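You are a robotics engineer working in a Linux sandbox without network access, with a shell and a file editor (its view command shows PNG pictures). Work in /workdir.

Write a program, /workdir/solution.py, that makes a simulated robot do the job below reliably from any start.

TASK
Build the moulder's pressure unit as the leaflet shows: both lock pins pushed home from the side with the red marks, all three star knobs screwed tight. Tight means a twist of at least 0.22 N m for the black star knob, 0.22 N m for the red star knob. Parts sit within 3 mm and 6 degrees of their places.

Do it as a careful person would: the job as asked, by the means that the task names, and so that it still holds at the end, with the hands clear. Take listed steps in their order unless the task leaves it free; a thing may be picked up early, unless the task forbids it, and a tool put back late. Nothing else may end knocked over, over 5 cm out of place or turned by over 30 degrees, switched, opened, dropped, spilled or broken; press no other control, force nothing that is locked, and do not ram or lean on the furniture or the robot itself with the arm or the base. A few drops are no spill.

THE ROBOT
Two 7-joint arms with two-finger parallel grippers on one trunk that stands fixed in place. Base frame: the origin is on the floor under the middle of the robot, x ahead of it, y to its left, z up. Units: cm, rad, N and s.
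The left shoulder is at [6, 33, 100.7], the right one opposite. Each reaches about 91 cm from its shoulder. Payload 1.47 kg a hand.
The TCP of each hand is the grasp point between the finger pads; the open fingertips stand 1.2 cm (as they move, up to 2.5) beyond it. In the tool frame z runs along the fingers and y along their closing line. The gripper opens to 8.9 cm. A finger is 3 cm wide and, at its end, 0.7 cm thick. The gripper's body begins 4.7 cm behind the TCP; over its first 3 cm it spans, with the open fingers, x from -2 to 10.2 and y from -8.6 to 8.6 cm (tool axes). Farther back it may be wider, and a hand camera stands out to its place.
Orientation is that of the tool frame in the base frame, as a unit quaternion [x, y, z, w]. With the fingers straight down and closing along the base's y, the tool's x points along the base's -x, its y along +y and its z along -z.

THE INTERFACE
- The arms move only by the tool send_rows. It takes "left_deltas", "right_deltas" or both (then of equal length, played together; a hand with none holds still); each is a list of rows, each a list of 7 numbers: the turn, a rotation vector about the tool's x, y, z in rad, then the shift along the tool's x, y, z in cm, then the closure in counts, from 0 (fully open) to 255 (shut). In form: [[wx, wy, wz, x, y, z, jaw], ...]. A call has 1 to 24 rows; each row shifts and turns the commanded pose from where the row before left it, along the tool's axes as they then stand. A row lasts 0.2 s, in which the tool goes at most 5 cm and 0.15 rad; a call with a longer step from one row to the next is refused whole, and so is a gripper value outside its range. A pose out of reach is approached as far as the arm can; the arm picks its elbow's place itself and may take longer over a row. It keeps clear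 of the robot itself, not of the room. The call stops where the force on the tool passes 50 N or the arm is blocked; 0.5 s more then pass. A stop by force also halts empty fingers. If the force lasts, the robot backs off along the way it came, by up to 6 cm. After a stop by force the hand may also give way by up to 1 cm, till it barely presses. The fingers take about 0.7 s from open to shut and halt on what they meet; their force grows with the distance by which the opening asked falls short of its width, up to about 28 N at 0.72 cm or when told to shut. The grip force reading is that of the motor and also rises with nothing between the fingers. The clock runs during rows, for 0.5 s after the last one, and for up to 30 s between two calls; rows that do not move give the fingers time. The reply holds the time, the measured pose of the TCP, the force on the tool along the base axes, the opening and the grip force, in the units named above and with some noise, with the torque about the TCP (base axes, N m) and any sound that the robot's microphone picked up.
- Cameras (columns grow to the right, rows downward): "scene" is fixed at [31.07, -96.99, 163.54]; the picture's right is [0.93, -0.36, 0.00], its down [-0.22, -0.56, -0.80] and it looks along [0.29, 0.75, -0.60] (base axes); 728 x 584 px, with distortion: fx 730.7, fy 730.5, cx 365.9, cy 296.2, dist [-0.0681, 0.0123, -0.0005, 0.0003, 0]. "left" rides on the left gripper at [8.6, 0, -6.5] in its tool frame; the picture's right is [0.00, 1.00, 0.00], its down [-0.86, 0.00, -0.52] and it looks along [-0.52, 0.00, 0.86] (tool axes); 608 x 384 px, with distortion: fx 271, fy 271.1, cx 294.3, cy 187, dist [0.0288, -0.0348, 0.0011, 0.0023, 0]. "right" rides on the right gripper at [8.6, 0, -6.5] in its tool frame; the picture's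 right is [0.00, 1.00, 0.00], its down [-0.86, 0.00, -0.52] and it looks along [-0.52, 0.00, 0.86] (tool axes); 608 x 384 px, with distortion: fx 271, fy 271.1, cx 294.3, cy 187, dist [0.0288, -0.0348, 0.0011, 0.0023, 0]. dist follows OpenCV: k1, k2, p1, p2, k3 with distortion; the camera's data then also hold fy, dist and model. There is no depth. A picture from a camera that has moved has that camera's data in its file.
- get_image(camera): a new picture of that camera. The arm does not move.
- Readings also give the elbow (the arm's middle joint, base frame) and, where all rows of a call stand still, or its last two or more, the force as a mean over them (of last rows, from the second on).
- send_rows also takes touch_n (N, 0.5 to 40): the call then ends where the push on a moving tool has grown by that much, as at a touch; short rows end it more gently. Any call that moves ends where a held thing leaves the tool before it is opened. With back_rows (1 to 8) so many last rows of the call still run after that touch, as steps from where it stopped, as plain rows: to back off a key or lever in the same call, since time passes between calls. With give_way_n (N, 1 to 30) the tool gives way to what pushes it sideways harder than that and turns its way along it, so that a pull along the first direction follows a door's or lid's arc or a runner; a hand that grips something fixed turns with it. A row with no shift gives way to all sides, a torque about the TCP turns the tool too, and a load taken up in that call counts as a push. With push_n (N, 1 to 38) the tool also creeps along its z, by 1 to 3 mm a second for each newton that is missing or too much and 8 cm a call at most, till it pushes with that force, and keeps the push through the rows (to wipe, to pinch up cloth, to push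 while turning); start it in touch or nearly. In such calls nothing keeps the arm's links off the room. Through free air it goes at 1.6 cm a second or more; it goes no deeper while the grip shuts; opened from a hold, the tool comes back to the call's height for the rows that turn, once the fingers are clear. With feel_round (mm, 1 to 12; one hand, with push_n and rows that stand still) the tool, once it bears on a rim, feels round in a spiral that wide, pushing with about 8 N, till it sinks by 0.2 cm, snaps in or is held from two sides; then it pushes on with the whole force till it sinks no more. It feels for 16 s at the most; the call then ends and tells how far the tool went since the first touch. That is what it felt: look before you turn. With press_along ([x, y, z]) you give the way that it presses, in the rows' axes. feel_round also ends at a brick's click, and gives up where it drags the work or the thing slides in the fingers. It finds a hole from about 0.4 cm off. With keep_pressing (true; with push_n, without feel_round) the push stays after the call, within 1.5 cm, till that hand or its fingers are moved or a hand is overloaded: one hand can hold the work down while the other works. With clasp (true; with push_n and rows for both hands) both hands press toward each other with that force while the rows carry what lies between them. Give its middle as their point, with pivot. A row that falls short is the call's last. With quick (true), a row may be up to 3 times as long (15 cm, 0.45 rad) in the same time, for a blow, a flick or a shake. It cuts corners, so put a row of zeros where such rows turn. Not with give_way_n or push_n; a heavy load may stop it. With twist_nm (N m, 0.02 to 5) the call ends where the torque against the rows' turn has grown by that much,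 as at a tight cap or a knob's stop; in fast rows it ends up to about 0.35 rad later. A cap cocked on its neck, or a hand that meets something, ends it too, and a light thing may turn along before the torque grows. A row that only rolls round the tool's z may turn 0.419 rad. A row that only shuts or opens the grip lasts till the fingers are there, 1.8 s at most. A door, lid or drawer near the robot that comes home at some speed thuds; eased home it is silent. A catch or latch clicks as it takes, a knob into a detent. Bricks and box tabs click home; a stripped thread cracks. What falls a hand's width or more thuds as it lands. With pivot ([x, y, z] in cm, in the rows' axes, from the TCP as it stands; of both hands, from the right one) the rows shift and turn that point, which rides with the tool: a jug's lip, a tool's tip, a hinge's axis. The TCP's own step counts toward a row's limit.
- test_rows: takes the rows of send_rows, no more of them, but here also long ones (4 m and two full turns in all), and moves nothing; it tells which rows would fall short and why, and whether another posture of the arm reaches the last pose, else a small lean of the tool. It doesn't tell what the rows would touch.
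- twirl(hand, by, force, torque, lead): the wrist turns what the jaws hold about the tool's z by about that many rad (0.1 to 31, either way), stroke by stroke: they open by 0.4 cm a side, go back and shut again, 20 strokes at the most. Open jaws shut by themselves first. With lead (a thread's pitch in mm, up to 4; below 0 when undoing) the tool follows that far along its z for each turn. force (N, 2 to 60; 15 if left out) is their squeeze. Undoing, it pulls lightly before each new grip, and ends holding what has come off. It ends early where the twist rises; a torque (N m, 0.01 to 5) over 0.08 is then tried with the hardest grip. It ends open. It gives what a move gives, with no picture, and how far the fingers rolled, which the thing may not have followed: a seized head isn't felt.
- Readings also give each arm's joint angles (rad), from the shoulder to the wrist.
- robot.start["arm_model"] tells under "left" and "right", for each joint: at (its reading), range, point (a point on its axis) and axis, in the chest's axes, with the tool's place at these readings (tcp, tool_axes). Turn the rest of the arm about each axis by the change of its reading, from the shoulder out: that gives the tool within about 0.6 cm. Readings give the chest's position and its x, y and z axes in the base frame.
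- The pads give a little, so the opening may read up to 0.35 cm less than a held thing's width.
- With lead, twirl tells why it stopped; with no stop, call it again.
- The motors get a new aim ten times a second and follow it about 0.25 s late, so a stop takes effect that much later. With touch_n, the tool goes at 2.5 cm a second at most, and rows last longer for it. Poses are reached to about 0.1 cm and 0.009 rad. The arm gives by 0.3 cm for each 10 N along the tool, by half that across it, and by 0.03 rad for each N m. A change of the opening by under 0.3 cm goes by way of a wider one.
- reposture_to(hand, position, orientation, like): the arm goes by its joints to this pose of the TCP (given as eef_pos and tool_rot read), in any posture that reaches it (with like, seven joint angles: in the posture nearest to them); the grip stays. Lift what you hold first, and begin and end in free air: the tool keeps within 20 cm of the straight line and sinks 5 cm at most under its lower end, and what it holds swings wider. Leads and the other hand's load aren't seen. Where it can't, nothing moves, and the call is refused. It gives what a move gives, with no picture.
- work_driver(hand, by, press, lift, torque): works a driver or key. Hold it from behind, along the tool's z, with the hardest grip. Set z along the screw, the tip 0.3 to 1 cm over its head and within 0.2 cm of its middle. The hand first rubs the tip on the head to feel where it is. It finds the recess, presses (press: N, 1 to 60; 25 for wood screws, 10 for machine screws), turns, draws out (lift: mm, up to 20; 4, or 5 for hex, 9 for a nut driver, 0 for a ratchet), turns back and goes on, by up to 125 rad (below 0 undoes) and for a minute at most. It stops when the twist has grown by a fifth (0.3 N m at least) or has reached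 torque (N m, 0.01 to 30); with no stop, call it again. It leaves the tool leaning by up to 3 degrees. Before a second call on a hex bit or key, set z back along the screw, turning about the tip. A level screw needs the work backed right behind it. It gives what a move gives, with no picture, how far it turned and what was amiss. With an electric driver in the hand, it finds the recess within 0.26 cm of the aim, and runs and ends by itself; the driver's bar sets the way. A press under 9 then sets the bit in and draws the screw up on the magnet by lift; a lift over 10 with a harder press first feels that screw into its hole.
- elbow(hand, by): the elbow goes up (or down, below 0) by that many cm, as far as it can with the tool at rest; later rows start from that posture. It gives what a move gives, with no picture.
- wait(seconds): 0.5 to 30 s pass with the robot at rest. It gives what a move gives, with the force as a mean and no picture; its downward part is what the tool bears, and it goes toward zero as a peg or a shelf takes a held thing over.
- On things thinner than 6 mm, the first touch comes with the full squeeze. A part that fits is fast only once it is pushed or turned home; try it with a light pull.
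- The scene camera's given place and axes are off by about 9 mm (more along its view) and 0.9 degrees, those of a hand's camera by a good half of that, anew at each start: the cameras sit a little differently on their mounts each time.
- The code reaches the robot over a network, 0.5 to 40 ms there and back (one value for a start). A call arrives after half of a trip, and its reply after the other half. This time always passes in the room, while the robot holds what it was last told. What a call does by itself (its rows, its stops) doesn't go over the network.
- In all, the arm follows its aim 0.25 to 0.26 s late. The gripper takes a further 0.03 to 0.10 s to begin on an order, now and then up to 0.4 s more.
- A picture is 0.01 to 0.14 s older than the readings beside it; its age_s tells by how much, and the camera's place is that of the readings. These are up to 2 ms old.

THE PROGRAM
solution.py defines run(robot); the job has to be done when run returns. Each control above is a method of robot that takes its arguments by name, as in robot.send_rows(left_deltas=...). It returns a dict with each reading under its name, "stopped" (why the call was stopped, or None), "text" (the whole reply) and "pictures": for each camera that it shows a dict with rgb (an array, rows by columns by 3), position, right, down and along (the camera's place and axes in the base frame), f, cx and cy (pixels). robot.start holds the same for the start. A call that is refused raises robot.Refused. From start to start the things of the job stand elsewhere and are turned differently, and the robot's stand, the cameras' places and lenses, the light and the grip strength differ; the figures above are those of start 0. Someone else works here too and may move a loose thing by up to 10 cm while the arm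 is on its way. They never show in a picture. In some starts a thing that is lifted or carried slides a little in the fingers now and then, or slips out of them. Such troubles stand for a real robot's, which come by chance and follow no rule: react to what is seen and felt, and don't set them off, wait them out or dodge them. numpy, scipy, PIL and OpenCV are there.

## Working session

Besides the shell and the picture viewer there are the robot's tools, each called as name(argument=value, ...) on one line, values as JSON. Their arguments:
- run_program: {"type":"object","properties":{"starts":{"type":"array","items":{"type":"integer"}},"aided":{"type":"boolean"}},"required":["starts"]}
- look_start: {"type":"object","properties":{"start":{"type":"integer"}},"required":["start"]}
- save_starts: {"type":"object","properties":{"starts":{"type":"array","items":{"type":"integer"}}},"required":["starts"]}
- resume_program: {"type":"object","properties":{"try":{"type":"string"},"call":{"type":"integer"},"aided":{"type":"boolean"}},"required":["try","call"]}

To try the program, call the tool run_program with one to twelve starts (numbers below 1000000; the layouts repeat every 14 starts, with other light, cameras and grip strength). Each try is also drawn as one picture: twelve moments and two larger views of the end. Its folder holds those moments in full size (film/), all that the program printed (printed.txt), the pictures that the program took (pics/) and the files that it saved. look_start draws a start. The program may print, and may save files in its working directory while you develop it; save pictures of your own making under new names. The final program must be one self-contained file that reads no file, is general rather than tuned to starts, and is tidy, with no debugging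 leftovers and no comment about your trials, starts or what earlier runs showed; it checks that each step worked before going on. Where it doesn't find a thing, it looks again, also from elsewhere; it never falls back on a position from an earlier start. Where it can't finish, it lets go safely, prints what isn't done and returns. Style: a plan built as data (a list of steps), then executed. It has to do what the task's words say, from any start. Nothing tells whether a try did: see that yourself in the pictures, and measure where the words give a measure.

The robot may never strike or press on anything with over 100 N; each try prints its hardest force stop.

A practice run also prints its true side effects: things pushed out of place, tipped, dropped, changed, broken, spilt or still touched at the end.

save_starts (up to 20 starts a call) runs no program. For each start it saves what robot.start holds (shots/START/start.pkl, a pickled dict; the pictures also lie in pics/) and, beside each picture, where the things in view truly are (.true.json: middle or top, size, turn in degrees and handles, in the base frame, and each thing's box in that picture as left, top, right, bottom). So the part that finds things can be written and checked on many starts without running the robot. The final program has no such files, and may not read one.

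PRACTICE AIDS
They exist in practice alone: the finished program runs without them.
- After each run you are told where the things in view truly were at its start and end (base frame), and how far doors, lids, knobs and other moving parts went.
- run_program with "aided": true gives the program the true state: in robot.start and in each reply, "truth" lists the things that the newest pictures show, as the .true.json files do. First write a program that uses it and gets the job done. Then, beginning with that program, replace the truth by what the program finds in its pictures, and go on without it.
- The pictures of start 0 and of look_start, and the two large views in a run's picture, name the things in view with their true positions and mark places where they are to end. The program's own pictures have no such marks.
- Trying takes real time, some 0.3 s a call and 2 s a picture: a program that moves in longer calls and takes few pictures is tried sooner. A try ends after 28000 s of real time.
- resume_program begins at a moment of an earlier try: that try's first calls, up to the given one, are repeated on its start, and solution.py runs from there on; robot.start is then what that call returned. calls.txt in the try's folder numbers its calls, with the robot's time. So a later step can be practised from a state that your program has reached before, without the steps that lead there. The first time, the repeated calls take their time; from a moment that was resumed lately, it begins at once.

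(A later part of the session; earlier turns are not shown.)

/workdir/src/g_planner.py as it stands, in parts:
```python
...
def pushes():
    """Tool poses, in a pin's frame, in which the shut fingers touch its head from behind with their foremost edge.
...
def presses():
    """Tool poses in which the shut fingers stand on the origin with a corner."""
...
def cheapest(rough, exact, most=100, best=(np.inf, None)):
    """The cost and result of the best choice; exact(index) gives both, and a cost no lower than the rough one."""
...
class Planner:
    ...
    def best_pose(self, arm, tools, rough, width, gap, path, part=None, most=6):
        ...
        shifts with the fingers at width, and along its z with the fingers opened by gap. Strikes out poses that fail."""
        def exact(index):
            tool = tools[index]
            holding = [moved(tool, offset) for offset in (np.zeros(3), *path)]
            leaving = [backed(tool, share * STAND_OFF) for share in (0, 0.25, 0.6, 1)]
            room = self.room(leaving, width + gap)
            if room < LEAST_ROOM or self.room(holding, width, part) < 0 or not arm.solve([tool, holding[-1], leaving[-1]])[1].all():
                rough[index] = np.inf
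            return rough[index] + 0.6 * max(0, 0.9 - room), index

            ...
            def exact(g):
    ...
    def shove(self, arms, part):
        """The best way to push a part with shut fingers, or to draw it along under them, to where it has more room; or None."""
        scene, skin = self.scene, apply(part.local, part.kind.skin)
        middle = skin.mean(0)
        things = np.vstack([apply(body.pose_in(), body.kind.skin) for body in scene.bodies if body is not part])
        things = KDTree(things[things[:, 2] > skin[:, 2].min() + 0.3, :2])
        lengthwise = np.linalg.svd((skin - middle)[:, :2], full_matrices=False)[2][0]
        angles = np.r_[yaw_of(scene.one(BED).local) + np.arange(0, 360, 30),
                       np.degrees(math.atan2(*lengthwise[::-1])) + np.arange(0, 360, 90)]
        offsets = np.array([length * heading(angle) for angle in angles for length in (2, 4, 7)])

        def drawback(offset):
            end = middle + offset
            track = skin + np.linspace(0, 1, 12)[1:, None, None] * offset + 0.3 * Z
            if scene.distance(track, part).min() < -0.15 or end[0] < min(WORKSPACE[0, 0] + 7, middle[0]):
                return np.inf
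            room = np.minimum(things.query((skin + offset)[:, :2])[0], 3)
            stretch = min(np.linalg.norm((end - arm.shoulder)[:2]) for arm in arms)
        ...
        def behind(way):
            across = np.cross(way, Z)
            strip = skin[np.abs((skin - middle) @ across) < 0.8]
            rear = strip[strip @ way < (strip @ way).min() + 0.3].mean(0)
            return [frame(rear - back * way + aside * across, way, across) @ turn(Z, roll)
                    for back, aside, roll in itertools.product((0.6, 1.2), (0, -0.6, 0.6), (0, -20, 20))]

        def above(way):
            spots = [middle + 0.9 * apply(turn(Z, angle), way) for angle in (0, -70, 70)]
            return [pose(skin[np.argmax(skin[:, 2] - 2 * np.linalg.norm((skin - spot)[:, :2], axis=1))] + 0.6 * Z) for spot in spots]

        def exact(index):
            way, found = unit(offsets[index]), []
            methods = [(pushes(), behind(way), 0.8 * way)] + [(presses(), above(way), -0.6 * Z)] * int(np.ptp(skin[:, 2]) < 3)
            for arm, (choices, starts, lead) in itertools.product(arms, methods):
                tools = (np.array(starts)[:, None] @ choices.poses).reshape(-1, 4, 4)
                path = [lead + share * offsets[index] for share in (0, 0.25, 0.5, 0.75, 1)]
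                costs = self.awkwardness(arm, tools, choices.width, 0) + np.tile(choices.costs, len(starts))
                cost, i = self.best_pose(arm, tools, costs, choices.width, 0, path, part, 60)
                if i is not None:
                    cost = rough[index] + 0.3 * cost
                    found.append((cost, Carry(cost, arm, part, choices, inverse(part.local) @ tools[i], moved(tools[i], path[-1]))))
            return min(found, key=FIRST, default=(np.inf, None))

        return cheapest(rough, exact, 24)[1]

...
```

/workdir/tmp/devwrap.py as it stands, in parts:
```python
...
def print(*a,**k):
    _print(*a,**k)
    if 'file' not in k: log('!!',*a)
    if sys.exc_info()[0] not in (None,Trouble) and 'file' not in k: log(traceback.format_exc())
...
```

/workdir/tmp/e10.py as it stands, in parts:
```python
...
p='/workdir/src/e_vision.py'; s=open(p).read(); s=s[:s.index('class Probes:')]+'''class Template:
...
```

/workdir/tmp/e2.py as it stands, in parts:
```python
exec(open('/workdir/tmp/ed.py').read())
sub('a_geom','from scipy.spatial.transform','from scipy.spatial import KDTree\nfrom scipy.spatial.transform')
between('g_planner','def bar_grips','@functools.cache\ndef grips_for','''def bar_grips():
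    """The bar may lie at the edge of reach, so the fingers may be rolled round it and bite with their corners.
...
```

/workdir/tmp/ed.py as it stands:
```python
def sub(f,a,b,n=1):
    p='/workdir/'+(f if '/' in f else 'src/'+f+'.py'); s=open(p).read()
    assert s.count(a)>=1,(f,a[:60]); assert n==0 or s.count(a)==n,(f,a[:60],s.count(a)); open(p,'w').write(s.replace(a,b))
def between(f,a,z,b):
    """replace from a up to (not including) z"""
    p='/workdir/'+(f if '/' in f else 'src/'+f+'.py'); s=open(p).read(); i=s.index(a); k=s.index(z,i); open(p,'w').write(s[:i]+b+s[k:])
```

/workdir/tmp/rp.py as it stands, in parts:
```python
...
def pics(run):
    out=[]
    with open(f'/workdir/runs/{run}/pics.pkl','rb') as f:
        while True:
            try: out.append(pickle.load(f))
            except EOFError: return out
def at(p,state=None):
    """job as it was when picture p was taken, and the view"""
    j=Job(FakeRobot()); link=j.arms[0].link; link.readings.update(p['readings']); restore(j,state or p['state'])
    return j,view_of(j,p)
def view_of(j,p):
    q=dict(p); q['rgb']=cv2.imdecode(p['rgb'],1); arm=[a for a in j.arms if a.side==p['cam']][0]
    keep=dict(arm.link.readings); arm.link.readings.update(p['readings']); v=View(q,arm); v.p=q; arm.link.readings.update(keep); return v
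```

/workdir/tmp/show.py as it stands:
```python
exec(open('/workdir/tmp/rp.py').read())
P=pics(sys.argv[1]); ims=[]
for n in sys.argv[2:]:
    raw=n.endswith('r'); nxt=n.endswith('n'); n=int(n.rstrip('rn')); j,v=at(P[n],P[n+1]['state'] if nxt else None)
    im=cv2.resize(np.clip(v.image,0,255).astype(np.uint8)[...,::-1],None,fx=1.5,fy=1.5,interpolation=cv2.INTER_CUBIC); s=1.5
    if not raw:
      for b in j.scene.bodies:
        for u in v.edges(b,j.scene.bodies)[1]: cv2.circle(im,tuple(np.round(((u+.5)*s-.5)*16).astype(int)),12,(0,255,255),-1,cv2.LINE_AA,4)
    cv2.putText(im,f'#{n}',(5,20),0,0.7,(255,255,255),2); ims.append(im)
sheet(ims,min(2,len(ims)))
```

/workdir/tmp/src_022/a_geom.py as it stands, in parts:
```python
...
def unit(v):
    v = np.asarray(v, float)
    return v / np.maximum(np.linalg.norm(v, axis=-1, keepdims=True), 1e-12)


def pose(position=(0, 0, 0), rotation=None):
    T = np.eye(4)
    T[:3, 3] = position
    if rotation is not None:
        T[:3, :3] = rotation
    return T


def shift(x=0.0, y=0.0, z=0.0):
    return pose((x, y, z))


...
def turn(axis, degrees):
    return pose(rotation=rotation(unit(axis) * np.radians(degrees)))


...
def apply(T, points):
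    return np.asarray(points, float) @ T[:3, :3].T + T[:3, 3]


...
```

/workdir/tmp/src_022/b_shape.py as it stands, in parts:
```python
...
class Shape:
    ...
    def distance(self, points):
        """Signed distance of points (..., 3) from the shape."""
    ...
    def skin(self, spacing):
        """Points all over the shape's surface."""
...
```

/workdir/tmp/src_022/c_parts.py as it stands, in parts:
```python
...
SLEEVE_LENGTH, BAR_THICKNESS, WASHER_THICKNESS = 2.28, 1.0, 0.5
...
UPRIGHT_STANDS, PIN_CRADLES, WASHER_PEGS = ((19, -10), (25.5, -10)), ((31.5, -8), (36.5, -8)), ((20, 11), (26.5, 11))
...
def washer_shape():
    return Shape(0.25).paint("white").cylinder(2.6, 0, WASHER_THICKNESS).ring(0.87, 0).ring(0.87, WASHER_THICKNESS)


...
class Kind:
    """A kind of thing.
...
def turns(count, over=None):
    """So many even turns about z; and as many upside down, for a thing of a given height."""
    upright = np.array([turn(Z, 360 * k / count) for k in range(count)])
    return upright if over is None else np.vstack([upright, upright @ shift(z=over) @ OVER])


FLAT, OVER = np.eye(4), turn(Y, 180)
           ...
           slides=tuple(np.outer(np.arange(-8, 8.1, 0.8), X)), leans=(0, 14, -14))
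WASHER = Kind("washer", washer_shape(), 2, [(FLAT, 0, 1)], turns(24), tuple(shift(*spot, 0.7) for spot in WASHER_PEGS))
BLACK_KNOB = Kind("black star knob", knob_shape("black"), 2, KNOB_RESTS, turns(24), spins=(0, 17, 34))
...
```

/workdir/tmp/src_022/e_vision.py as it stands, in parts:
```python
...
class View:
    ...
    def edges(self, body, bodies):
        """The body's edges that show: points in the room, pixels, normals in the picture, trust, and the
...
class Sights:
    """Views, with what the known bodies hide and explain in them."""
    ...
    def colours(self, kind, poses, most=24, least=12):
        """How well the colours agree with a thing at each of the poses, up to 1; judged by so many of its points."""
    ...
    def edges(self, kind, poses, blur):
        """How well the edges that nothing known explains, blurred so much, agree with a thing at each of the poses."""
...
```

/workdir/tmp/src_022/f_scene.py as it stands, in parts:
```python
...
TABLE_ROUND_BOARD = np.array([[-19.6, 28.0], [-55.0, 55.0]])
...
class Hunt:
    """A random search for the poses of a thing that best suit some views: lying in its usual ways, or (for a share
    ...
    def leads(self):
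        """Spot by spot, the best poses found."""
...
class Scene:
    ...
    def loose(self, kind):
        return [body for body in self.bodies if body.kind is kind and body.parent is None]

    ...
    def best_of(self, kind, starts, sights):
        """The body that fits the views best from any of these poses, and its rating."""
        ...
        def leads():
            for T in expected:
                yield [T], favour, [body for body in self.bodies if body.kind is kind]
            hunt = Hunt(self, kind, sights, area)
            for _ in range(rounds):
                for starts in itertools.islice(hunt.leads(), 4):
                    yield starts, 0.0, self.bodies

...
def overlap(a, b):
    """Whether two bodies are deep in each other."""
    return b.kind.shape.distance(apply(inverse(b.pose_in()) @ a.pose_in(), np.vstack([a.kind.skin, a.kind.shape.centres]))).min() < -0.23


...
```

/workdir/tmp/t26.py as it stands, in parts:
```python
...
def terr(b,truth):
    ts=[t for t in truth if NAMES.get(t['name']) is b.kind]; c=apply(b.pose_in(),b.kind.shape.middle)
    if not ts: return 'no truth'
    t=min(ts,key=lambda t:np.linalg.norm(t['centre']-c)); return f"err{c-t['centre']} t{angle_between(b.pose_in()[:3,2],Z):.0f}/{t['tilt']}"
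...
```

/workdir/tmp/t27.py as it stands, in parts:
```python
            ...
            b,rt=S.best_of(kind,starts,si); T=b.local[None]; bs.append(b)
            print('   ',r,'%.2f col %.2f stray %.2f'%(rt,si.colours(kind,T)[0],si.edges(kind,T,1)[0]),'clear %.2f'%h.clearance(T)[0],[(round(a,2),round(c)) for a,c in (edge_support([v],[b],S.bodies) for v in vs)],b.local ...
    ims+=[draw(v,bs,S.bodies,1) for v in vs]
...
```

```bash
cd /workdir; for f in tmp/rp.py tmp/t55.py tmp/t30.py tmp/t42.py tmp/ed.py build.py; do echo "=== $f"; cat $f; done; ls runs | tail -30
```

```text
=== tmp/rp.py
import os,sys
exec(open('/workdir/tmp/dev.py').read())
KINDS={k.name:k for k in NAMES.values()}
src=open('/workdir/tmp/devwrap.py').read()
exec(src[src.index('def restore'):src.index('def wrap')])
def pics(run):
    out=[]
    with open(f'/workdir/runs/{run}/pics.pkl','rb') as f:
        while True:
            try: out.append(pickle.load(f))
            except EOFError: return out
def at(p,state=None):
    """job as it was when picture p was taken, and the view"""
    j=Job(FakeRobot()); link=j.arms[0].link; link.readings.update(p['readings']); restore(j,state or p['state'])
    return j,view_of(j,p)
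def view_of(j,p):
    q=dict(p); q['rgb']=cv2.imdecode(p['rgb'],1); arm=[a for a in j.arms if a.side==p['cam']][0]
    keep=dict(arm.link.readings); arm.link.readings.update(p['readings']); v=View(q,arm); v.p=q; arm.link.readings.update(keep); return v
=== tmp/t55.py
exec(open('/workdir/tmp/rp.py').read())
def desc(T,arm): return "(%.0f,%.0f h%.0f)"%(*np.degrees(np.arcsin(T[2,:2])),(yaw_of(T@turn(Z,90))+90-arm.bearing(T[:3,3])+180)%360-180)
P=pics('022_start303'); j,v=at(P[71]); V=[view_of(j,p) for p in P[69:72]]
S=j.scene; w,r=S.search(WASHER,V,[],favour=0); print(r,w.local[:3,3],angle_between(w.local[:3,2],Z)); S.bodies.append(w)
seat=PLAN[11].arguments[0]; pl=j.planner
print('bed frame',(inverse(S.one(BED).local)@w.local)[:3,3],'self dist',S.distance(apply(w.local,WASHER.skin),w).min())
for T in (w.local,shift(68.55,-1.81,76.3)):
    w.local=T
    for a in j.arms: print(a.side,[round(float(pl.pick_costs(a,w,g)[1].min()),1) for g in grips_for(WASHER)])
    c=pl.carry(j.arms,w,seat); print('carry',c and (c.cost,desc(T@c.grip,c.arm)))
    c=pl.shove(j.arms,w); print('shove',c and (c.cost,desc(T@c.grip,c.arm),(c.goal-T@c.grip)[:3,3]))
pickle.dump(w.local,open('tmp/w303.pkl','wb'))
=== tmp/t30.py
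exec(open('/workdir/tmp/t26.py').read().split("if __name__")[0])
import re
for run in sys.argv[1:]:
    P=pics(run); L=open(f'/workdir/runs/{run}/log.txt').read().splitlines(); out=[]; t0=time.time()
    for a,b in zip(L,L[1:]):
        m=re.search(r'search (.*) #(\d+) ([\d.]+)',b); q=re.search(r'pick .* at \[(.*?)\]',a)
        if m and q:
            kind=KINDS[m[1]]; p=P[int(m[2])]; j,v=at(p); S=j.scene; w=np.array(q[1].split(),float)
            part=min(S.loose(kind),key=lambda b:np.linalg.norm(b.local[:3,3]-w)); S.bodies.remove(part)
            f,r=S.search(kind,[v],[part.local],near=part.local[:3,3],rounds=1)
            before={b:b.local for b in S.bodies}; S.keep_up([v])
            mv=[(b.kind.name,round(gap(b.local,before[b])[0],1),terr(b,p['truth'])) for b in S.bodies if gap(b.local,before[b])[0]>0.25]
            e=against(f,p['truth'])[0] if f else np.ones(3)
            if r<0.6 or np.abs(e).max()>0.15 or mv: print('  ',run,m[1],m[2],'old',m[3],'new %.2f'%r,f and terr(f,p['truth']),re.search(r'err\[.*?\]',b)[0] if 'err' in b else '',mv)
            out.append(r)
    print(run,len(out),'%.0fs'%(time.time()-t0),flush=True)
=== tmp/t42.py
# planner on dropped parts
exec(open('/workdir/tmp/drop.py').read().split("if __name__=='__main__':\n    out")[0])
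D=pickle.load(open('/workdir/tmp/'+os.environ.get('DROPS','drops')+'.pkl','rb'))
def gd(c): return f"{c.arm.side[0]}{c.cost:.1f}w{c.grips.width}g{c.grips.gap}"
def case(key):
    A,S,seat=stage(*key[:2]); part=S.loose(seat.kind)[0]; part.local=part.kind.righted(D[key][None])[0]
    for other in S.loose(seat.kind)[1:]: other.parent=S.board; other.local=inverse(S.board.local)@other.local
    return A,S,seat,part
def where(S,part):
    T=inverse(S.one(BED).local)@part.local; return f"bed{apply(T,part.kind.shape.middle).round(1)} x{part.local[0,3]:.0f} t{angle_between(T[:3,2],Z):.0f}"
def trial(key):
    A,S,seat,part=case(key); P=Planner(S); AR=list(A.values()); o=where(S,part)+' '
    for k in range(6):
        if part.local[0,3]>93 or part.local[2,3]<72 or (seat.standing_out(inverse(S.one(seat.host).pose_in())@part.local) or 9)<1: return None,o
        try: leg=P.next_leg(AR,[part],seat)
        except Trouble as t: return False,o+'NONE'
        c=leg.carry; o+=gd(c)
        if leg.stop is seat: return True,o
        if leg.stop is None:
            if c.grips is presses(): o+='P'; part.local=settle(S,part,moved(c.goal@inverse(c.grip),.7*Z),secs=.7)
            elif c.grips.width<0.2:
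                t0=part.local@c.grip; part.local=settle(S,part,part.local,pusher=(finger_shape(0),[t0,c.goal]),secs=.7)
            else: part.local=settle(S,part,moved(c.goal@inverse(c.grip),.2*Z),secs=.7)
            part.local=part.kind.righted(part.local[None])[0]; o+=f' SHOVE {where(S,part)} '
        else: part.local=S.board.local@leg.stop.home; o+=f' via t{angle_between(part.local[:3,2],Z):.0f} '
    return False,o+'LOOP'
if __name__=='__main__':
  steps,seeds=eval(sys.argv[1]),eval(sys.argv[2])
  for upto in steps:
    res=[]; t00=time.time()
    for key in [k for k in D if k[1]==upto and k[2] in seeds]:
        t0=time.time(); ok,o=trial(key); res.append((ok,'via' in o,'SHOVE' in o))
        if ok is False or len(sys.argv)>3: print('   ',key,o,'%.0fs'%(time.time()-t0),flush=True)
    print(PLAN[upto].name,'ok',sum(r[0] is True for r in res),'fail',sum(r[0] is False for r in res),'via',sum(r[1] for r in res),'shove',sum(r[2] for r in res),'%.0fs'%(time.time()-t00),flush=True)
=== tmp/ed.py
def sub(f,a,b,n=1):
    p='/workdir/'+(f if '/' in f else 'src/'+f+'.py'); s=open(p).read()
    assert s.count(a)>=1,(f,a[:60]); assert n==0 or s.count(a)==n,(f,a[:60],s.count(a)); open(p,'w').write(s.replace(a,b))
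def between(f,a,z,b):
    """replace from a up to (not including) z"""
    p='/workdir/'+(f if '/' in f else 'src/'+f+'.py'); s=open(p).read(); i=s.index(a); k=s.index(z,i); open(p,'w').write(s[:i]+b+s[k:])
=== build.py
"""python build.py            -> final solution.py
python build.py dev [args]  -> solution.py with logging"""
import glob,sys
s=''.join(open(f).read() for f in sorted(glob.glob('/workdir/src/*.py')))
if len(sys.argv)>1:
    s+='\n\n'+open('/workdir/tmp/devwrap.py').read()+f"\ndef run(robot): dev_run(robot,{sys.argv[2] if len(sys.argv)>2 else ''})\n"
compile(s,'solution.py','exec'); open('/workdir/solution.py','w').write(s); print(len(s.splitlines()),'lines')
020_start104
020_start105
020_start106
020_start107
020_start108
020_start109
020_start110
021_start200
021_start201
021_start203
021_start206
021_start208
021_start209
021_start210
021_start211
021_start212
021_start213
022_start300
022_start301
022_start302
022_start303
022_start304
022_start305
022_start306
022_start307
022_start308
022_start309
022_start311
022_start313
023_start303
```

```bash
cd /workdir; export OMP_NUM_THREADS=1 OPENBLAS_NUM_THREADS=1; cp -r src tmp/src_023; cat > tmp/e1.py <<'E'
exec(open('/workdir/tmp/ed.py').read())
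between('g_planner','        def above(way):','        def exact(index):\n            way, found','''        def above(offset):
            spots = [middle + 0.9 * apply(turn(Z, angle), unit(offset)) for angle in (0, -70, 70)]
            tops = np.array([skin[np.argmax(skin[:, 2] - 2 * np.linalg.norm((skin - spot)[:, :2], axis=1))] for spot in spots])
            backed_up = scene.distance((tops + offset) * [1, 1, 0] + (skin[:, 2].min() - 0.4) * Z, part) < -0.2
            return [pose(top + 0.6 * Z) for top in tops[backed_up] if np.ptp(skin[:, 2]) < 3]

''')
sub('g_planner','''            methods = [(pushes(), behind(way), 0.8 * way)] + [(presses(), above(way), -0.6 * Z)] * int(np.ptp(skin[:, 2]) < 3)
            for arm, (choices, starts, lead) in itertools.product(arms, methods):''','''            methods = (pushes(), behind(way), 0.8 * way), (presses(), above(offsets[index]), -0.6 * Z)
            for arm, (choices, starts, lead) in itertools.product(arms, (method for method in methods if method[1])):''')
sub('g_planner','for length in (2, 4, 7)])','for length in (2, 3, 4.5, 7)])')
sub('g_planner','return cheapest(rough, exact, 24)[1]','return cheapest(rough, exact, 32)[1]')
E
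python tmp/e1.py; python build.py dev; cat tmp/dev.py | head -40; (time DROPS=drops2 python tmp/t42.py '[11]' 'range(12)') > tmp/o11.txt 2>&1 & (time DROPS=drops2 python tmp/t42.py '[12]' 'range(12)') > tmp/o12.txt 2>&1; wait; cat tmp/o11.txt tmp/o12.txt
```

```text
2386 lines
import pickle,sys,glob,time,os
os.environ.setdefault('OMP_NUM_THREADS','1')
for f in sorted(glob.glob('/workdir/src/*.py')): exec(compile(open(f).read(),f,'exec'))
np.set_printoptions(precision=2,suppress=True,linewidth=170)
RUNS={int(r.split('start')[1])%14:r for r in sorted(glob.glob('/workdir/runs/01[34]_start*'))}
START0=pickle.load(open('/workdir/shots/0/start.pkl','rb'))
class FakeRobot:
    start=START0
    class Refused(Exception): pass
def arms():
    link=Link(FakeRobot()); return link,{s:Arm(link,s) for s in('left','right')}
def load(run,link=None,A=None):
    if A is None: link,A=arms()
    P=pickle.load(open(run+'/pics.pkl','rb')); V=[]
    for p in P:
        if p['cam'] not in A: V.append(None); continue
        link.readings[p['cam']+'_opening']=p['open'+p['cam']]
        link.readings[p['cam']+'_eef_pos']=np.array(p['position'])-np.column_stack([p['right'],p['down'],p['along']])@CAMERA[:3,:3].T@CAMERA[:3,3]
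        v=View(p,A[p['cam']]); v.tag=p['tag']; v.p=p; V.append(v)
    truth={}
    for p in P:
        for t in p.get('truth') or []: truth[t['name'],tuple(np.round(t['centre']))]=t
    return A,V,list(truth.values())
def draw(v,seen,bodies=(),s=2):
    im=cv2.resize(v.p['rgb'][...,::-1],None,fx=s,fy=s,interpolation=cv2.INTER_CUBIC)
    for b in seen:
        for u in v.edges(b,bodies)[1]: cv2.circle(im,tuple(np.round(((u+.5)*s-.5)*16).astype(int)),14,(0,255,255),-1,cv2.LINE_AA,4)
    return im
def sheet(ims,cols=3,out='/workdir/tmp/a.png'):
    ims=list(ims)
    while len(ims)%cols: ims.append(ims[0]*0)
    cv2.imwrite(out,np.vstack([np.hstack(ims[i:i+cols]) for i in range(0,len(ims),cols)]))
NAMES={'moulder bed':BED,'side guide':GUIDE,'bridge upright':UPRIGHT,'lock pin':PIN,'nylon washer':WASHER,'pressure plate':PLATE,'gap sleeve':SLEEVE,'bridge bar':BAR,'black star knob':BLACK_KNOB,'red star knob':RED_KNOB,'blue parts board':BOARD}
def against(body,truth):
    T=body.pose_in(); P=apply(T,body.kind.skin); c=apply(T,body.kind.shape.middle)
    ts=[t for t in truth if NAMES.get(t['name']) is body.kind]
    if not ts: return np.full(3,9.),0,0,0
    t=min(ts,key=lambda t:np.linalg.norm(t['centre']-c)); e=c-t['centre']
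    tilt=angle_between(T[:3,2],Z); yaw=(yaw_of(T)-t['yaw']+90)%180-90
    if body.kind in(PIN,SLEEVE,WASHER,BLACK_KNOB,RED_KNOB): yaw=0
    (4, 11, 7) bed[20.5 24.7  1.3] x83 t90 r3.7w0.1g0.0P SHOVE bed[17.  18.6  1.3] x77 t90 r1.3w0.1g0.0P SHOVE bed[13.5 12.6  1.3] x71 t90 r0.5w0.1g0.0P SHOVE bed[14.5 10.9  1.3] x69 t90 r0.7w0.1g0.0P SHOVE bed[12.8 11.9  1.3] x70 t90 r0.2w0.1g0.0P SHOVE bed[14.6 11.   1.3] x69 t90 r0.7w0.1g0.0P SHOVE bed[12.8 12.   1.3] x70 t90 LOOP 6s
    (4, 11, 8) bed[39.6 10.2  0.3] x68 t90 r0.4w0.1g0.0P SHOVE bed[38.1  7.7  0.3] x65 t90 r0.2w0.1g0.0P SHOVE bed[37.2  6.   0.3] x64 t90 r0.2w0.1g0.0P SHOVE bed[37.2  8.   0.3] x66 t90 r0.2w0.1g0.0P SHOVE bed[38.   6.1  0.3] x64 t90 r0.2w0.1g0.0P SHOVE bed[38.9  4.3  0.3] x62 t90 r0.2w0.1g0.0P SHOVE bed[40.6  5.3  0.3] x63 t90 LOOP 11s
    (5, 11, 3) bed[15.1 -5.1  0.3] x81 t0 l6.2w0.1g0.0P SHOVE bed[16.6 -3.8  0.3] x82 t0 l6.8w0.1g0.0P SHOVE bed[16.6 -5.8  0.3] x83 t0 l6.7w0.1g0.0P SHOVE bed[16.6 -3.8  0.3] x82 t0 l6.8w0.1g0.0P SHOVE bed[16.6 -5.8  0.3] x83 t0 l6.7w0.1g0.0P SHOVE bed[16.6 -3.8  0.3] x82 t0 l6.8w0.1g0.0P SHOVE bed[16.6 -5.8  0.3] x83 t0 LOOP 9s
    (10, 11, 11) bed[10.3 -6.4  1.1] x64 t2 NONE 1s
    (11, 11, 10) bed[ -5.2 -39.2   1.3] x69 t90 l0.2w0.1g0.0P SHOVE bed[ -7.2 -39.2   1.3] x71 t90 l0.2w0.1g0.0P SHOVE bed[ -5.2 -39.3   1.3] x69 t90 l0.2w0.1g0.0P SHOVE bed[ -3.3 -39.3   1.3] x67 t90 l0.2w0.1g0.0P SHOVE bed[ -5.3 -39.4   1.3] x69 t90 l0.2w0.1g0.0P SHOVE bed[ -7.3 -39.4   1.3] x71 t90 l0.2w0.1g0.0P SHOVE bed[ -5.4 -39.5   1.3] x69 t90 LOOP 10s
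put on washer 1 ok 130 fail 5 via 7 shove 20 107s

real	1m47.734s
user	1m44.255s
sys	0m1.973s
    (3, 12, 3) bed[-17.3   1.1   0.3] x84 t0 NONE 3s
    (8, 12, 8) bed[-30.1  11.3   1.3] x77 t90 l0.3w0.1g0.0P SHOVE bed[-30.1   8.3   1.3] x73 t90 l0.2w0.1g0.0P SHOVE bed[-30.    6.2   1.3] x71 t90 l0.2w0.1g0.0P SHOVE bed[-28.3   7.2   1.3] x72 t90 l0.2w0.1g0.0P SHOVE bed[-26.5   8.1   1.3] x73 t90 l0.2w0.1g0.0P SHOVE bed[-24.5   8.1   1.3] x73 t90 l0.2w0.1g0.0P SHOVE bed[-26.5   8.1   1.3] x74 t90 LOOP 7s
    (11, 12, 5) bed[ -7.3 -64.2   0.3] x71 t90 l1.4w0.1g0.0P SHOVE bed[ -1.2 -60.9   0.3] x65 t90 l0.2w0.1g0.0P SHOVE bed[  0.8 -61.1   0.3] x63 t90 l0.2w0.1g0.0P SHOVE bed[  2.8 -61.3   0.3] x61 t90 l0.2w0.1g0.0P SHOVE bed[  4.5 -62.5   0.3] x59 t90 l0.2w0.1g0.0P SHOVE bed[  6.5 -62.6   0.3] x57 t90 l0.2w0.1g0.0P SHOVE bed[  8.5 -62.8   0.3] x55 t90 LOOP 5s
    (11, 12, 8) bed[-16.8   2.7   1.3] x82 t90 l6.0w0.1g0.0P SHOVE bed[-16.7  -4.4   1.3] x81 t90 l5.5w0.1g0.0P SHOVE bed[-16.7  -2.5   1.3] x81 t90 l5.2w0.1g0.0P SHOVE bed[-17.1  -4.9   1.3] x82 t90 l5.1w0.1g0.0P SHOVE bed[-16.1  -3.2   1.3] x81 t90 l4.8w0.1g0.0P SHOVE bed[-16.   -5.3   1.3] x81 t90 l5.0w0.1g0.0P SHOVE bed[-16.   -3.3   1.3] x81 t90 LOOP 3s
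    (12, 12, 9) bed[-7.6 -0.5  2.6] x69 t61 NONE 3s
    (13, 12, 5) bed[-7.7 -1.3  2.5] x64 t57 NONE 4s
put on washer 2 ok 135 fail 6 via 3 shove 27 99s

real	1m39.491s
user	1m36.100s
sys	0m1.984s
```

```bash
cd /workdir; export OMP_NUM_THREADS=1 OPENBLAS_NUM_THREADS=1; cat > tmp/e1.py <<'E'
exec(open('/workdir/tmp/ed.py').read())
sub('c_parts','''WASHER = Kind("washer", washer_shape(), 2, [(FLAT, 0, 1)], turns(24), tuple(shift(*spot, 0.7) for spot in WASHER_PEGS))''',
'''WASHER = Kind("washer", washer_shape(), 2, [(FLAT, 0, 1), (turn(Y, 90), 0, 180)], turns(24, WASHER_THICKNESS),
              tuple(shift(*spot, 0.7) for spot in WASHER_PEGS))''')
E
python tmp/e1.py; python build.py dev; (time DROPS=drops2 python tmp/t42.py '[11]' 'range(12)') > tmp/o11.txt 2>&1 & (time DROPS=drops2 python tmp/t42.py '[12]' 'range(12)') > tmp/o12.txt 2>&1; wait; cat tmp/o11.txt tmp/o12.txt
```

```text
2387 lines
    (5, 11, 3) bed[15.1 -5.1  0.3] x81 t0 l6.2w0.1g0.0P SHOVE bed[16.6 -3.8  0.3] x82 t0 l6.8w0.1g0.0P SHOVE bed[16.6 -5.8  0.3] x83 t0 l6.7w0.1g0.0P SHOVE bed[16.6 -3.8  0.3] x82 t0 l6.8w0.1g0.0P SHOVE bed[16.6 -5.8  0.3] x83 t0 l6.7w0.1g0.0P SHOVE bed[16.6 -3.8  0.3] x82 t0 l6.8w0.1g0.0P SHOVE bed[16.6 -5.8  0.3] x83 t0 LOOP 13s
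    (10, 11, 11) bed[10.3 -6.4  1.1] x64 t2 NONE 2s
put on washer 1 ok 133 fail 2 via 10 shove 17 226s

real	3m46.922s
user	3m39.191s
sys	0m2.924s
    (3, 12, 3) bed[-17.3   1.1   0.3] x84 t0 NONE 3s
    (12, 12, 9) bed[-7.6 -0.5  2.6] x69 t61 NONE 4s
    (13, 12, 5) bed[-7.7 -1.3  2.5] x64 t57 NONE 5s
put on washer 2 ok 138 fail 3 via 6 shove 25 214s

real	3m34.327s
user	3m25.572s
sys	0m3.818s
```

```bash
cd /workdir; grep -n "search\|shove\|pick" runs/023_start303/log.txt | head -40; cat tmp/t26.py | head -30
```

```text
2:[413 634s]   search washer #2 0.38 (array([51.52, 25.99, 75.03]), 'err[-17.28  27.79  -1.31] t51/0')
3:[423 652s]   search washer #5 0.77 (array([68.53, -1.79, 76.27]), 'err[-0.04 -0.    0.01] t7/0')
4:[423 652s]  shove press washer right 3.3 at [68.53 -1.79 76.27] by [ 4.   0.  -0.6] (6,-10 h-44)
5:[429 666s]   search washer #6 0.75 (array([68.57, -1.86, 76.41]), 'err[ 0.02 -0.07  0.16] t12/0')
8:[434 678s]   shoved
9:[446 694s]   search washer #9 0.34 (array([51.78, 20.11, 75.15]), 'err[-20.91  21.31  -2.28] t48/90')
10:[456 712s]   search washer #12 0.32 (array([67.9 ,  7.61, 80.68]), 'err[-4.72  9.    3.19] t64/90')
11:[469 730s]   search washer #16 0.28 (array([67.22,  7.15, 80.69]), 'err[-5.44  8.51  3.19] t66/90')
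12:[483 751s]   search washer #20 0.26 (array([67.65,  7.27, 80.94]), 'err[-4.98  8.66  3.44] t66/90')
14:[495 778s]   search washer #23 0.34 (array([51.29,  8.59, 75.06]), 'err[-21.43   9.8   -2.41] t58/90')
15:[505 796s]   search washer #26 0.26 (array([64.15,  5.59, 80.54]), 'err[-8.14  6.78  3.08] t57/90')
16:[518 814s]   search washer #30 0.26 (array([66.86, 13.36, 80.99]), 'err[-5.86 14.47  3.45] t76/90')
17:[531 834s]   search washer #34 0.33 (array([69.89, 14.09, 80.65]), 'err[-2.39 15.29  3.17] t61/90')
18:[540 854s]   search washer #37 0.41 (array([70.43, 14.73, 80.42]), 'err[-1.83 15.93  2.86] t81/90')
19:[540 854s]  shove press washer left 1.3 at [70.43 14.73 80.42] by [ 3.5   6.06 -0.6 ] (22,0 h-9)
20:[544 870s]   search washer #38 0.63 (array([67.84,  3.89, 80.7 ]), 'err[-4.66  4.87  3.21] t63/90')
21:[544 870s]   shoved
22:[544 870s]  shove press washer left 1.6 at [67.84  3.89 80.7 ] by [ 3.51  6.06 -0.6 ] (22,0 h-61)
23:[547 874s]   search washer #39 0.66 (array([70.45,  5.  , 80.92]), 'err[-1.8   6.2   3.34] t87/90')
24:[547 874s]   shoved
25:[547 874s]  shove press washer left 0.7 at [70.45  5.   80.92] by [-0.02  7.   -0.6 ] (22,0 h-3)
26:[550 879s]   search washer #40 0.63 (array([70.52,  8.67, 80.94]), 'err[-1.73  9.87  3.3 ] t99/90')
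27:[550 879s]   shoved
28:[550 879s]  shove press washer left 0.4 at [70.52  8.67 80.94] by [ 0.   4.  -0.6] (22,0 h-3)
29:[553 883s]   search washer #41 0.65 (array([67.83, 15.35, 80.73]), 'err[-4.67 16.78  3.22] t69/90')
30:[553 883s]   shoved
31:[553 883s]  shove press washer left 0.5 at [67.83 15.35 80.73] by [ 4.    0.02 -0.6 ] (22,0 h-65)
32:[556 889s]   search washer #42 0.78 (array([67.86, 15.57, 80.82]), 'err[-4.64 17.02  3.27] t79/90')
33:[556 889s]   shoved
34:[556 889s]  shove press washer left 0.4 at [67.86 15.57 80.82] by [ 4.    0.03 -0.6 ] (22,0 h-6)
35:[560 895s]   search washer #43 0.74 (array([67.71, 15.78, 80.96]), 'err[-4.79 17.23  3.37] t88/90')
36:[560 895s]   shoved
37:[560 895s]  shove press washer left 0.4 at [67.71 15.78 80.96] by [ 4.   -0.01 -0.6 ] (22,0 h15)
38:[564 901s]   search washer #44 0.76 (array([67.72, 15.77, 80.96]), 'err[-4.79 17.22  3.37] t88/90')
41:[569 914s]   shoved
42:[580 930s]   search washer #47 0.27 (array([62.19,  9.74, 81.05]), 'err[-10.55  10.94   3.5 ] t79/90')
43:[592 947s]   search washer #51 0.49 (array([66.47,  3.83, 80.67]), 'err[-6.03  4.81  3.18] t63/90')
44:[601 965s]   search washer #54 0.50 (array([66.01,  3.9 , 80.82]), 'err[-6.48  4.88  3.33] t64/90')
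exec(open('/workdir/tmp/rp.py').read())
def terr(b,truth):
    ts=[t for t in truth if NAMES.get(t['name']) is b.kind]; c=apply(b.pose_in(),b.kind.shape.middle)
    if not ts: return 'no truth'
    t=min(ts,key=lambda t:np.linalg.norm(t['centre']-c)); return f"err{c-t['centre']} t{angle_between(b.pose_in()[:3,2],Z):.0f}/{t['tilt']}"
if __name__=='__main__':
  for run,ns,kind in (('017_start30',(17,18,19),BAR),('018_start30',(27,28,29),UPRIGHT),('018_start34',(20,21,22),UPRIGHT),('018_start36',(64,65,66),WASHER)):
    P=pics(run); j,v=at(P[ns[-1]]); S=j.scene; vs=[view_of(j,P[n]) for n in ns]; truth=sum((P[n]['truth'] for n in ns),[])
    t0=time.time(); si=Sights(vs,S.bodies); h=Hunt(S,kind,si,WORKSPACE); print(run,len(h.seeds),'%.1fs'%(time.time()-t0))
    for r in range(2):
        t0=time.time()
        for starts in itertools.islice(h.leads(),3):
            b,rt=S.best_of(kind,starts,si); print('   ',r,len(starts),'%.2f'%rt,terr(Body(kind,starts[0]),truth),'->',terr(b,truth),'%.1fs'%(time.time()-t0))
```

```bash
cd /workdir; export OMP_NUM_THREADS=1 OPENBLAS_NUM_THREADS=1; cat > tmp/t56.py <<'E'
exec(open('/workdir/tmp/t26.py').read().split("if __name__")[0])
P=pics('023_start303'); truth=sum((p['truth'] for p in P),[])
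for ns in ((7,8,9),(10,11,12),(38,),(39,),(42,),(44,)):
    j,v=at(P[ns[-1]]); S=j.scene; vs=[view_of(j,P[n]) for n in ns]
    for b in list(S.loose(WASHER)):
        if b.local[2,3]>78: S.bodies.remove(b)
    si=Sights(vs,[S.board,*S.bodies]); table=S.board.local[:2,3:]+TABLE_ROUND_BOARD
    h=Hunt(S,WASHER,si,table); print(ns,len(h.seeds))
    tr=P[ns[-1]]['truth']
    ws=[t for t in tr if 'washer' in t['name']]; print('  truth',[(t['centre'],t['tilt'],t['yaw']) for t in ws])
    for r in range(2):
        for starts in itertools.islice(h.leads(),4):
            b,rt=S.best_of(WASHER,starts,si); print('   ',r,len(starts),'%.2f'%rt,'stray %.2f %.2f'%(si.edges(WASHER,b.local[None],1)[0],si.edges(WASHER,b.local[None],1.5)[0]),'col %.2f'%si.colours(WASHER,b.local[None])[0],b.local[:3,3],terr(b,tr),any(overlap(b,o) for o in S.bodies))
E
python tmp/t56.py; python tmp/show.py 023_start303 7n 8n 9n 42
```

```text
(7, 8, 9) 4097
  truth [([80.5, -10.5, 75.9], 0, -90.0), ([72.5, -1.2, 77.6], 90, -106.0)]
    0 4 0.33 stray 0.23 0.24 col 0.99 [51.25 11.31 74.99] err[-21.46  12.51  -2.48] t59/90 False
    0 5 0.22 stray 0.22 0.27 col 0.95 [62.14  7.43 80.61] err[-10.6    8.64   3.08] t75/90 True
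    0 2 0.03 stray 0.22 0.28 col 0.04 [51.47 20.72 74.21] err[-21.2   21.95  -3.21] t44/90 False
    0 4 0.22 stray 0.21 0.26 col 0.79 [62.3  12.23 80.73] err[-10.44  13.43   3.19] t76/90 False
    1 4 0.32 stray 0.25 0.26 col 1.00 [51.27  9.92 75.02] err[-21.44  11.12  -2.45] t59/90 False
    1 3 0.00 stray 0.25 0.28 col 0.00 [51.83 20.29 74.47] err[-20.85  21.49  -2.97] t48/90 False
    1 4 0.23 stray 0.22 0.28 col 0.79 [62.26 12.82 80.54] err[-10.48  14.02   3.  ] t77/90 True
    1 2 0.30 stray 0.26 0.30 col 0.42 [52.09 14.3  75.41] err[-20.63  15.5   -2.06] t59/90 False
(10, 11, 12) 1378
  truth [([80.5, -10.5, 75.9], 0, -90.0), ([72.5, -1.2, 77.6], 90, -106.0)]
    0 4 0.25 stray 0.24 0.31 col 1.00 [60.42 10.39 80.96] err[-11.86  11.63   3.47] t66/90 False
    0 4 0.23 stray 0.25 0.32 col 1.00 [60.42 13.71 80.99] err[-11.86  14.92   3.51] t63/90 False
    0 4 0.35 stray 0.11 0.15 col 1.00 [60.46  4.25 79.51] err[-12.29   5.44   1.9 ] t91/90 True
    0 4 0.20 stray 0.21 0.27 col 1.00 [60.43  8.4  80.94] err[-11.85   9.59   3.46] t63/90 False
    1 4 0.24 stray 0.25 0.32 col 1.00 [60.42 10.09 80.94] err[-11.85  11.31   3.45] t63/90 False
    1 5 0.32 stray 0.13 0.17 col 1.00 [59.89 15.23 80.9 ] err[-12.36  16.42   3.3 ] t90/90 False
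    1 3 0.52 stray 0.05 0.08 col 1.00 [65.71  4.03 80.53] err[-6.78  5.02  3.07] t55/90 False
    1 2 0.21 stray 0.04 0.06 col 0.84 [61.23  3.47 79.58] err[-11.27   4.67   2.23] t0/90 False
(38,) 1773
  truth [([80.5, -10.5, 75.9], 0, -90.0), ([72.5, -1.2, 77.6], 90, -106.0)]
    0 5 0.40 stray 0.23 0.25 col 0.99 [68.1  10.76 80.73] err[-4.62 11.86  3.21] t71/90 False
    0 4 0.41 stray 0.09 0.13 col 0.64 [70.76  4.88 80.89] err[-1.49  6.07  3.29] t91/90 False
    0 6 0.28 stray 0.14 0.16 col 0.52 [70.83 11.94 81.04] err[-1.42 13.13  3.44] t91/90 False
    0 4 0.66 stray 0.07 0.10 col 1.00 [69.69  4.07 81.04] err[-2.8   5.05  3.56] t63/90 False
    1 6 0.42 stray 0.23 0.26 col 0.99 [68.22 10.93 81.23] err[-4.5  12.04  3.71] t72/90 False
    1 6 0.37 stray 0.06 0.08 col 0.74 [70.71 14.82 81.03] err[-1.54 16.05  3.43] t90/90 False
    1 4 0.39 stray 0.17 0.19 col 1.00 [67.71 11.45 80.71] err[-5.   12.54  3.19] t71/90 False
    1 4 0.64 stray 0.07 0.10 col 1.00 [68.01  3.86 80.65] err[-4.49  4.84  3.16] t63/90 False
(39,) 1260
  truth [([80.5, -10.5, 75.9], 0, -90.0), ([72.5, -1.2, 77.6], 90, -106.0)]
    0 4 0.63 stray 0.31 0.32 col 0.91 [72.33 -1.17 77.57] err[ 0.07 -0.04 -0.01] t84/90 False
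    0 4 0.45 stray 0.26 0.27 col 0.95 [51.33  7.79 74.85] err[-21.37   8.99  -2.6 ] t53/90 False
    0 2 0.37 stray 0.27 0.27 col 0.93 [51.3  15.77 74.81] err[-21.4   16.97  -2.64] t53/90 False
    0 4 0.69 stray 0.06 0.09 col 1.00 [70.45  5.24 80.92] err[-1.8   6.44  3.33] t87/90 False
    1 4 0.62 stray 0.30 0.30 col 0.91 [72.34 -1.18 77.42] err[ 0.08 -0.05 -0.16] t84/90 False
    1 4 0.44 stray 0.27 0.27 col 0.91 [51.5   7.74 75.07] err[-21.2    8.95  -2.38] t53/90 False
    1 4 0.68 stray 0.06 0.09 col 1.00 [70.43  4.92 81.22] err[-1.82  6.12  3.64] t87/90 False
    1 2 0.33 stray 0.24 0.25 col 0.92 [51.37 14.72 74.9 ] err[-21.33  15.92  -2.55] t53/90 False
(42,) 2517
  truth [([80.5, -10.5, 75.9], 0, -90.0), ([72.5, -1.2, 77.6], 90, -106.0)]
    0 4 0.65 stray 0.06 0.09 col 1.00 [70.45  9.78 81.05] err[-1.8  10.99  3.47] t87/90 False
    0 4 0.42 stray 0.24 0.28 col 1.00 [68.13  3.96 80.97] err[-4.37  4.93  3.47] t64/90 False
    0 3 0.00 stray 0.21 0.24 col 0.00 [51.71 16.87 74.49] err[-20.99  18.07  -2.96] t53/90 False
    0 5 0.66 stray 0.06 0.09 col 0.99 [70.43 14.68 81.24] err[-1.82 15.88  3.65] t87/90 False
    1 4 0.46 stray 0.06 0.09 col 1.00 [70.44  9.65 81.32] err[-1.81 10.85  3.73] t87/90 False
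    1 4 0.49 stray 0.22 0.24 col 1.00 [67.53  3.99 81.03] err[-4.96  4.96  3.54] t64/90 False
    1 2 0.00 stray 0.22 0.26 col 0.00 [51.66 16.3  74.43] err[-21.04  17.5   -3.02] t53/90 False
    1 4 0.65 stray 0.06 0.09 col 1.00 [70.44 12.49 81.21] err[-1.82 13.69  3.62] t87/90 False
(44,) 1481
  truth [([80.5, -10.5, 75.9], 0, -90.0), ([72.5, -1.2, 77.6], 90, -106.0)]
    0 6 0.73 stray 0.06 0.10 col 0.97 [70.59 12.34 80.89] err[-1.66 13.54  3.28] t91/90 False
    0 4 0.72 stray 0.06 0.09 col 0.98 [70.57 14.61 80.89] err[-1.68 15.81  3.28] t91/90 False
    0 6 0.42 stray 0.20 0.23 col 0.97 [68.22 10.68 81.23] err[-4.51 11.8   3.69] t74/90 False
    0 3 0.40 stray 0.07 0.10 col 1.00 [66.68 12.39 80.75] err[-5.96 13.39  3.22] t73/90 False
    1 4 0.73 stray 0.06 0.09 col 0.97 [70.59 12.67 80.89] err[-1.66 13.87  3.28] t91/90 False
    1 6 0.72 stray 0.08 0.12 col 0.99 [70.58 14.06 80.95] err[-1.67 15.27  3.35] t91/90 False
    1 6 0.48 stray 0.10 0.13 col 1.00 [66.65 12.44 80.91] err[-5.98 13.44  3.38] t73/90 False
    1 3 0.67 stray 0.04 0.08 col 0.89 [70.59  7.   80.92] err[-1.66  8.2   3.32] t91/90 False
```

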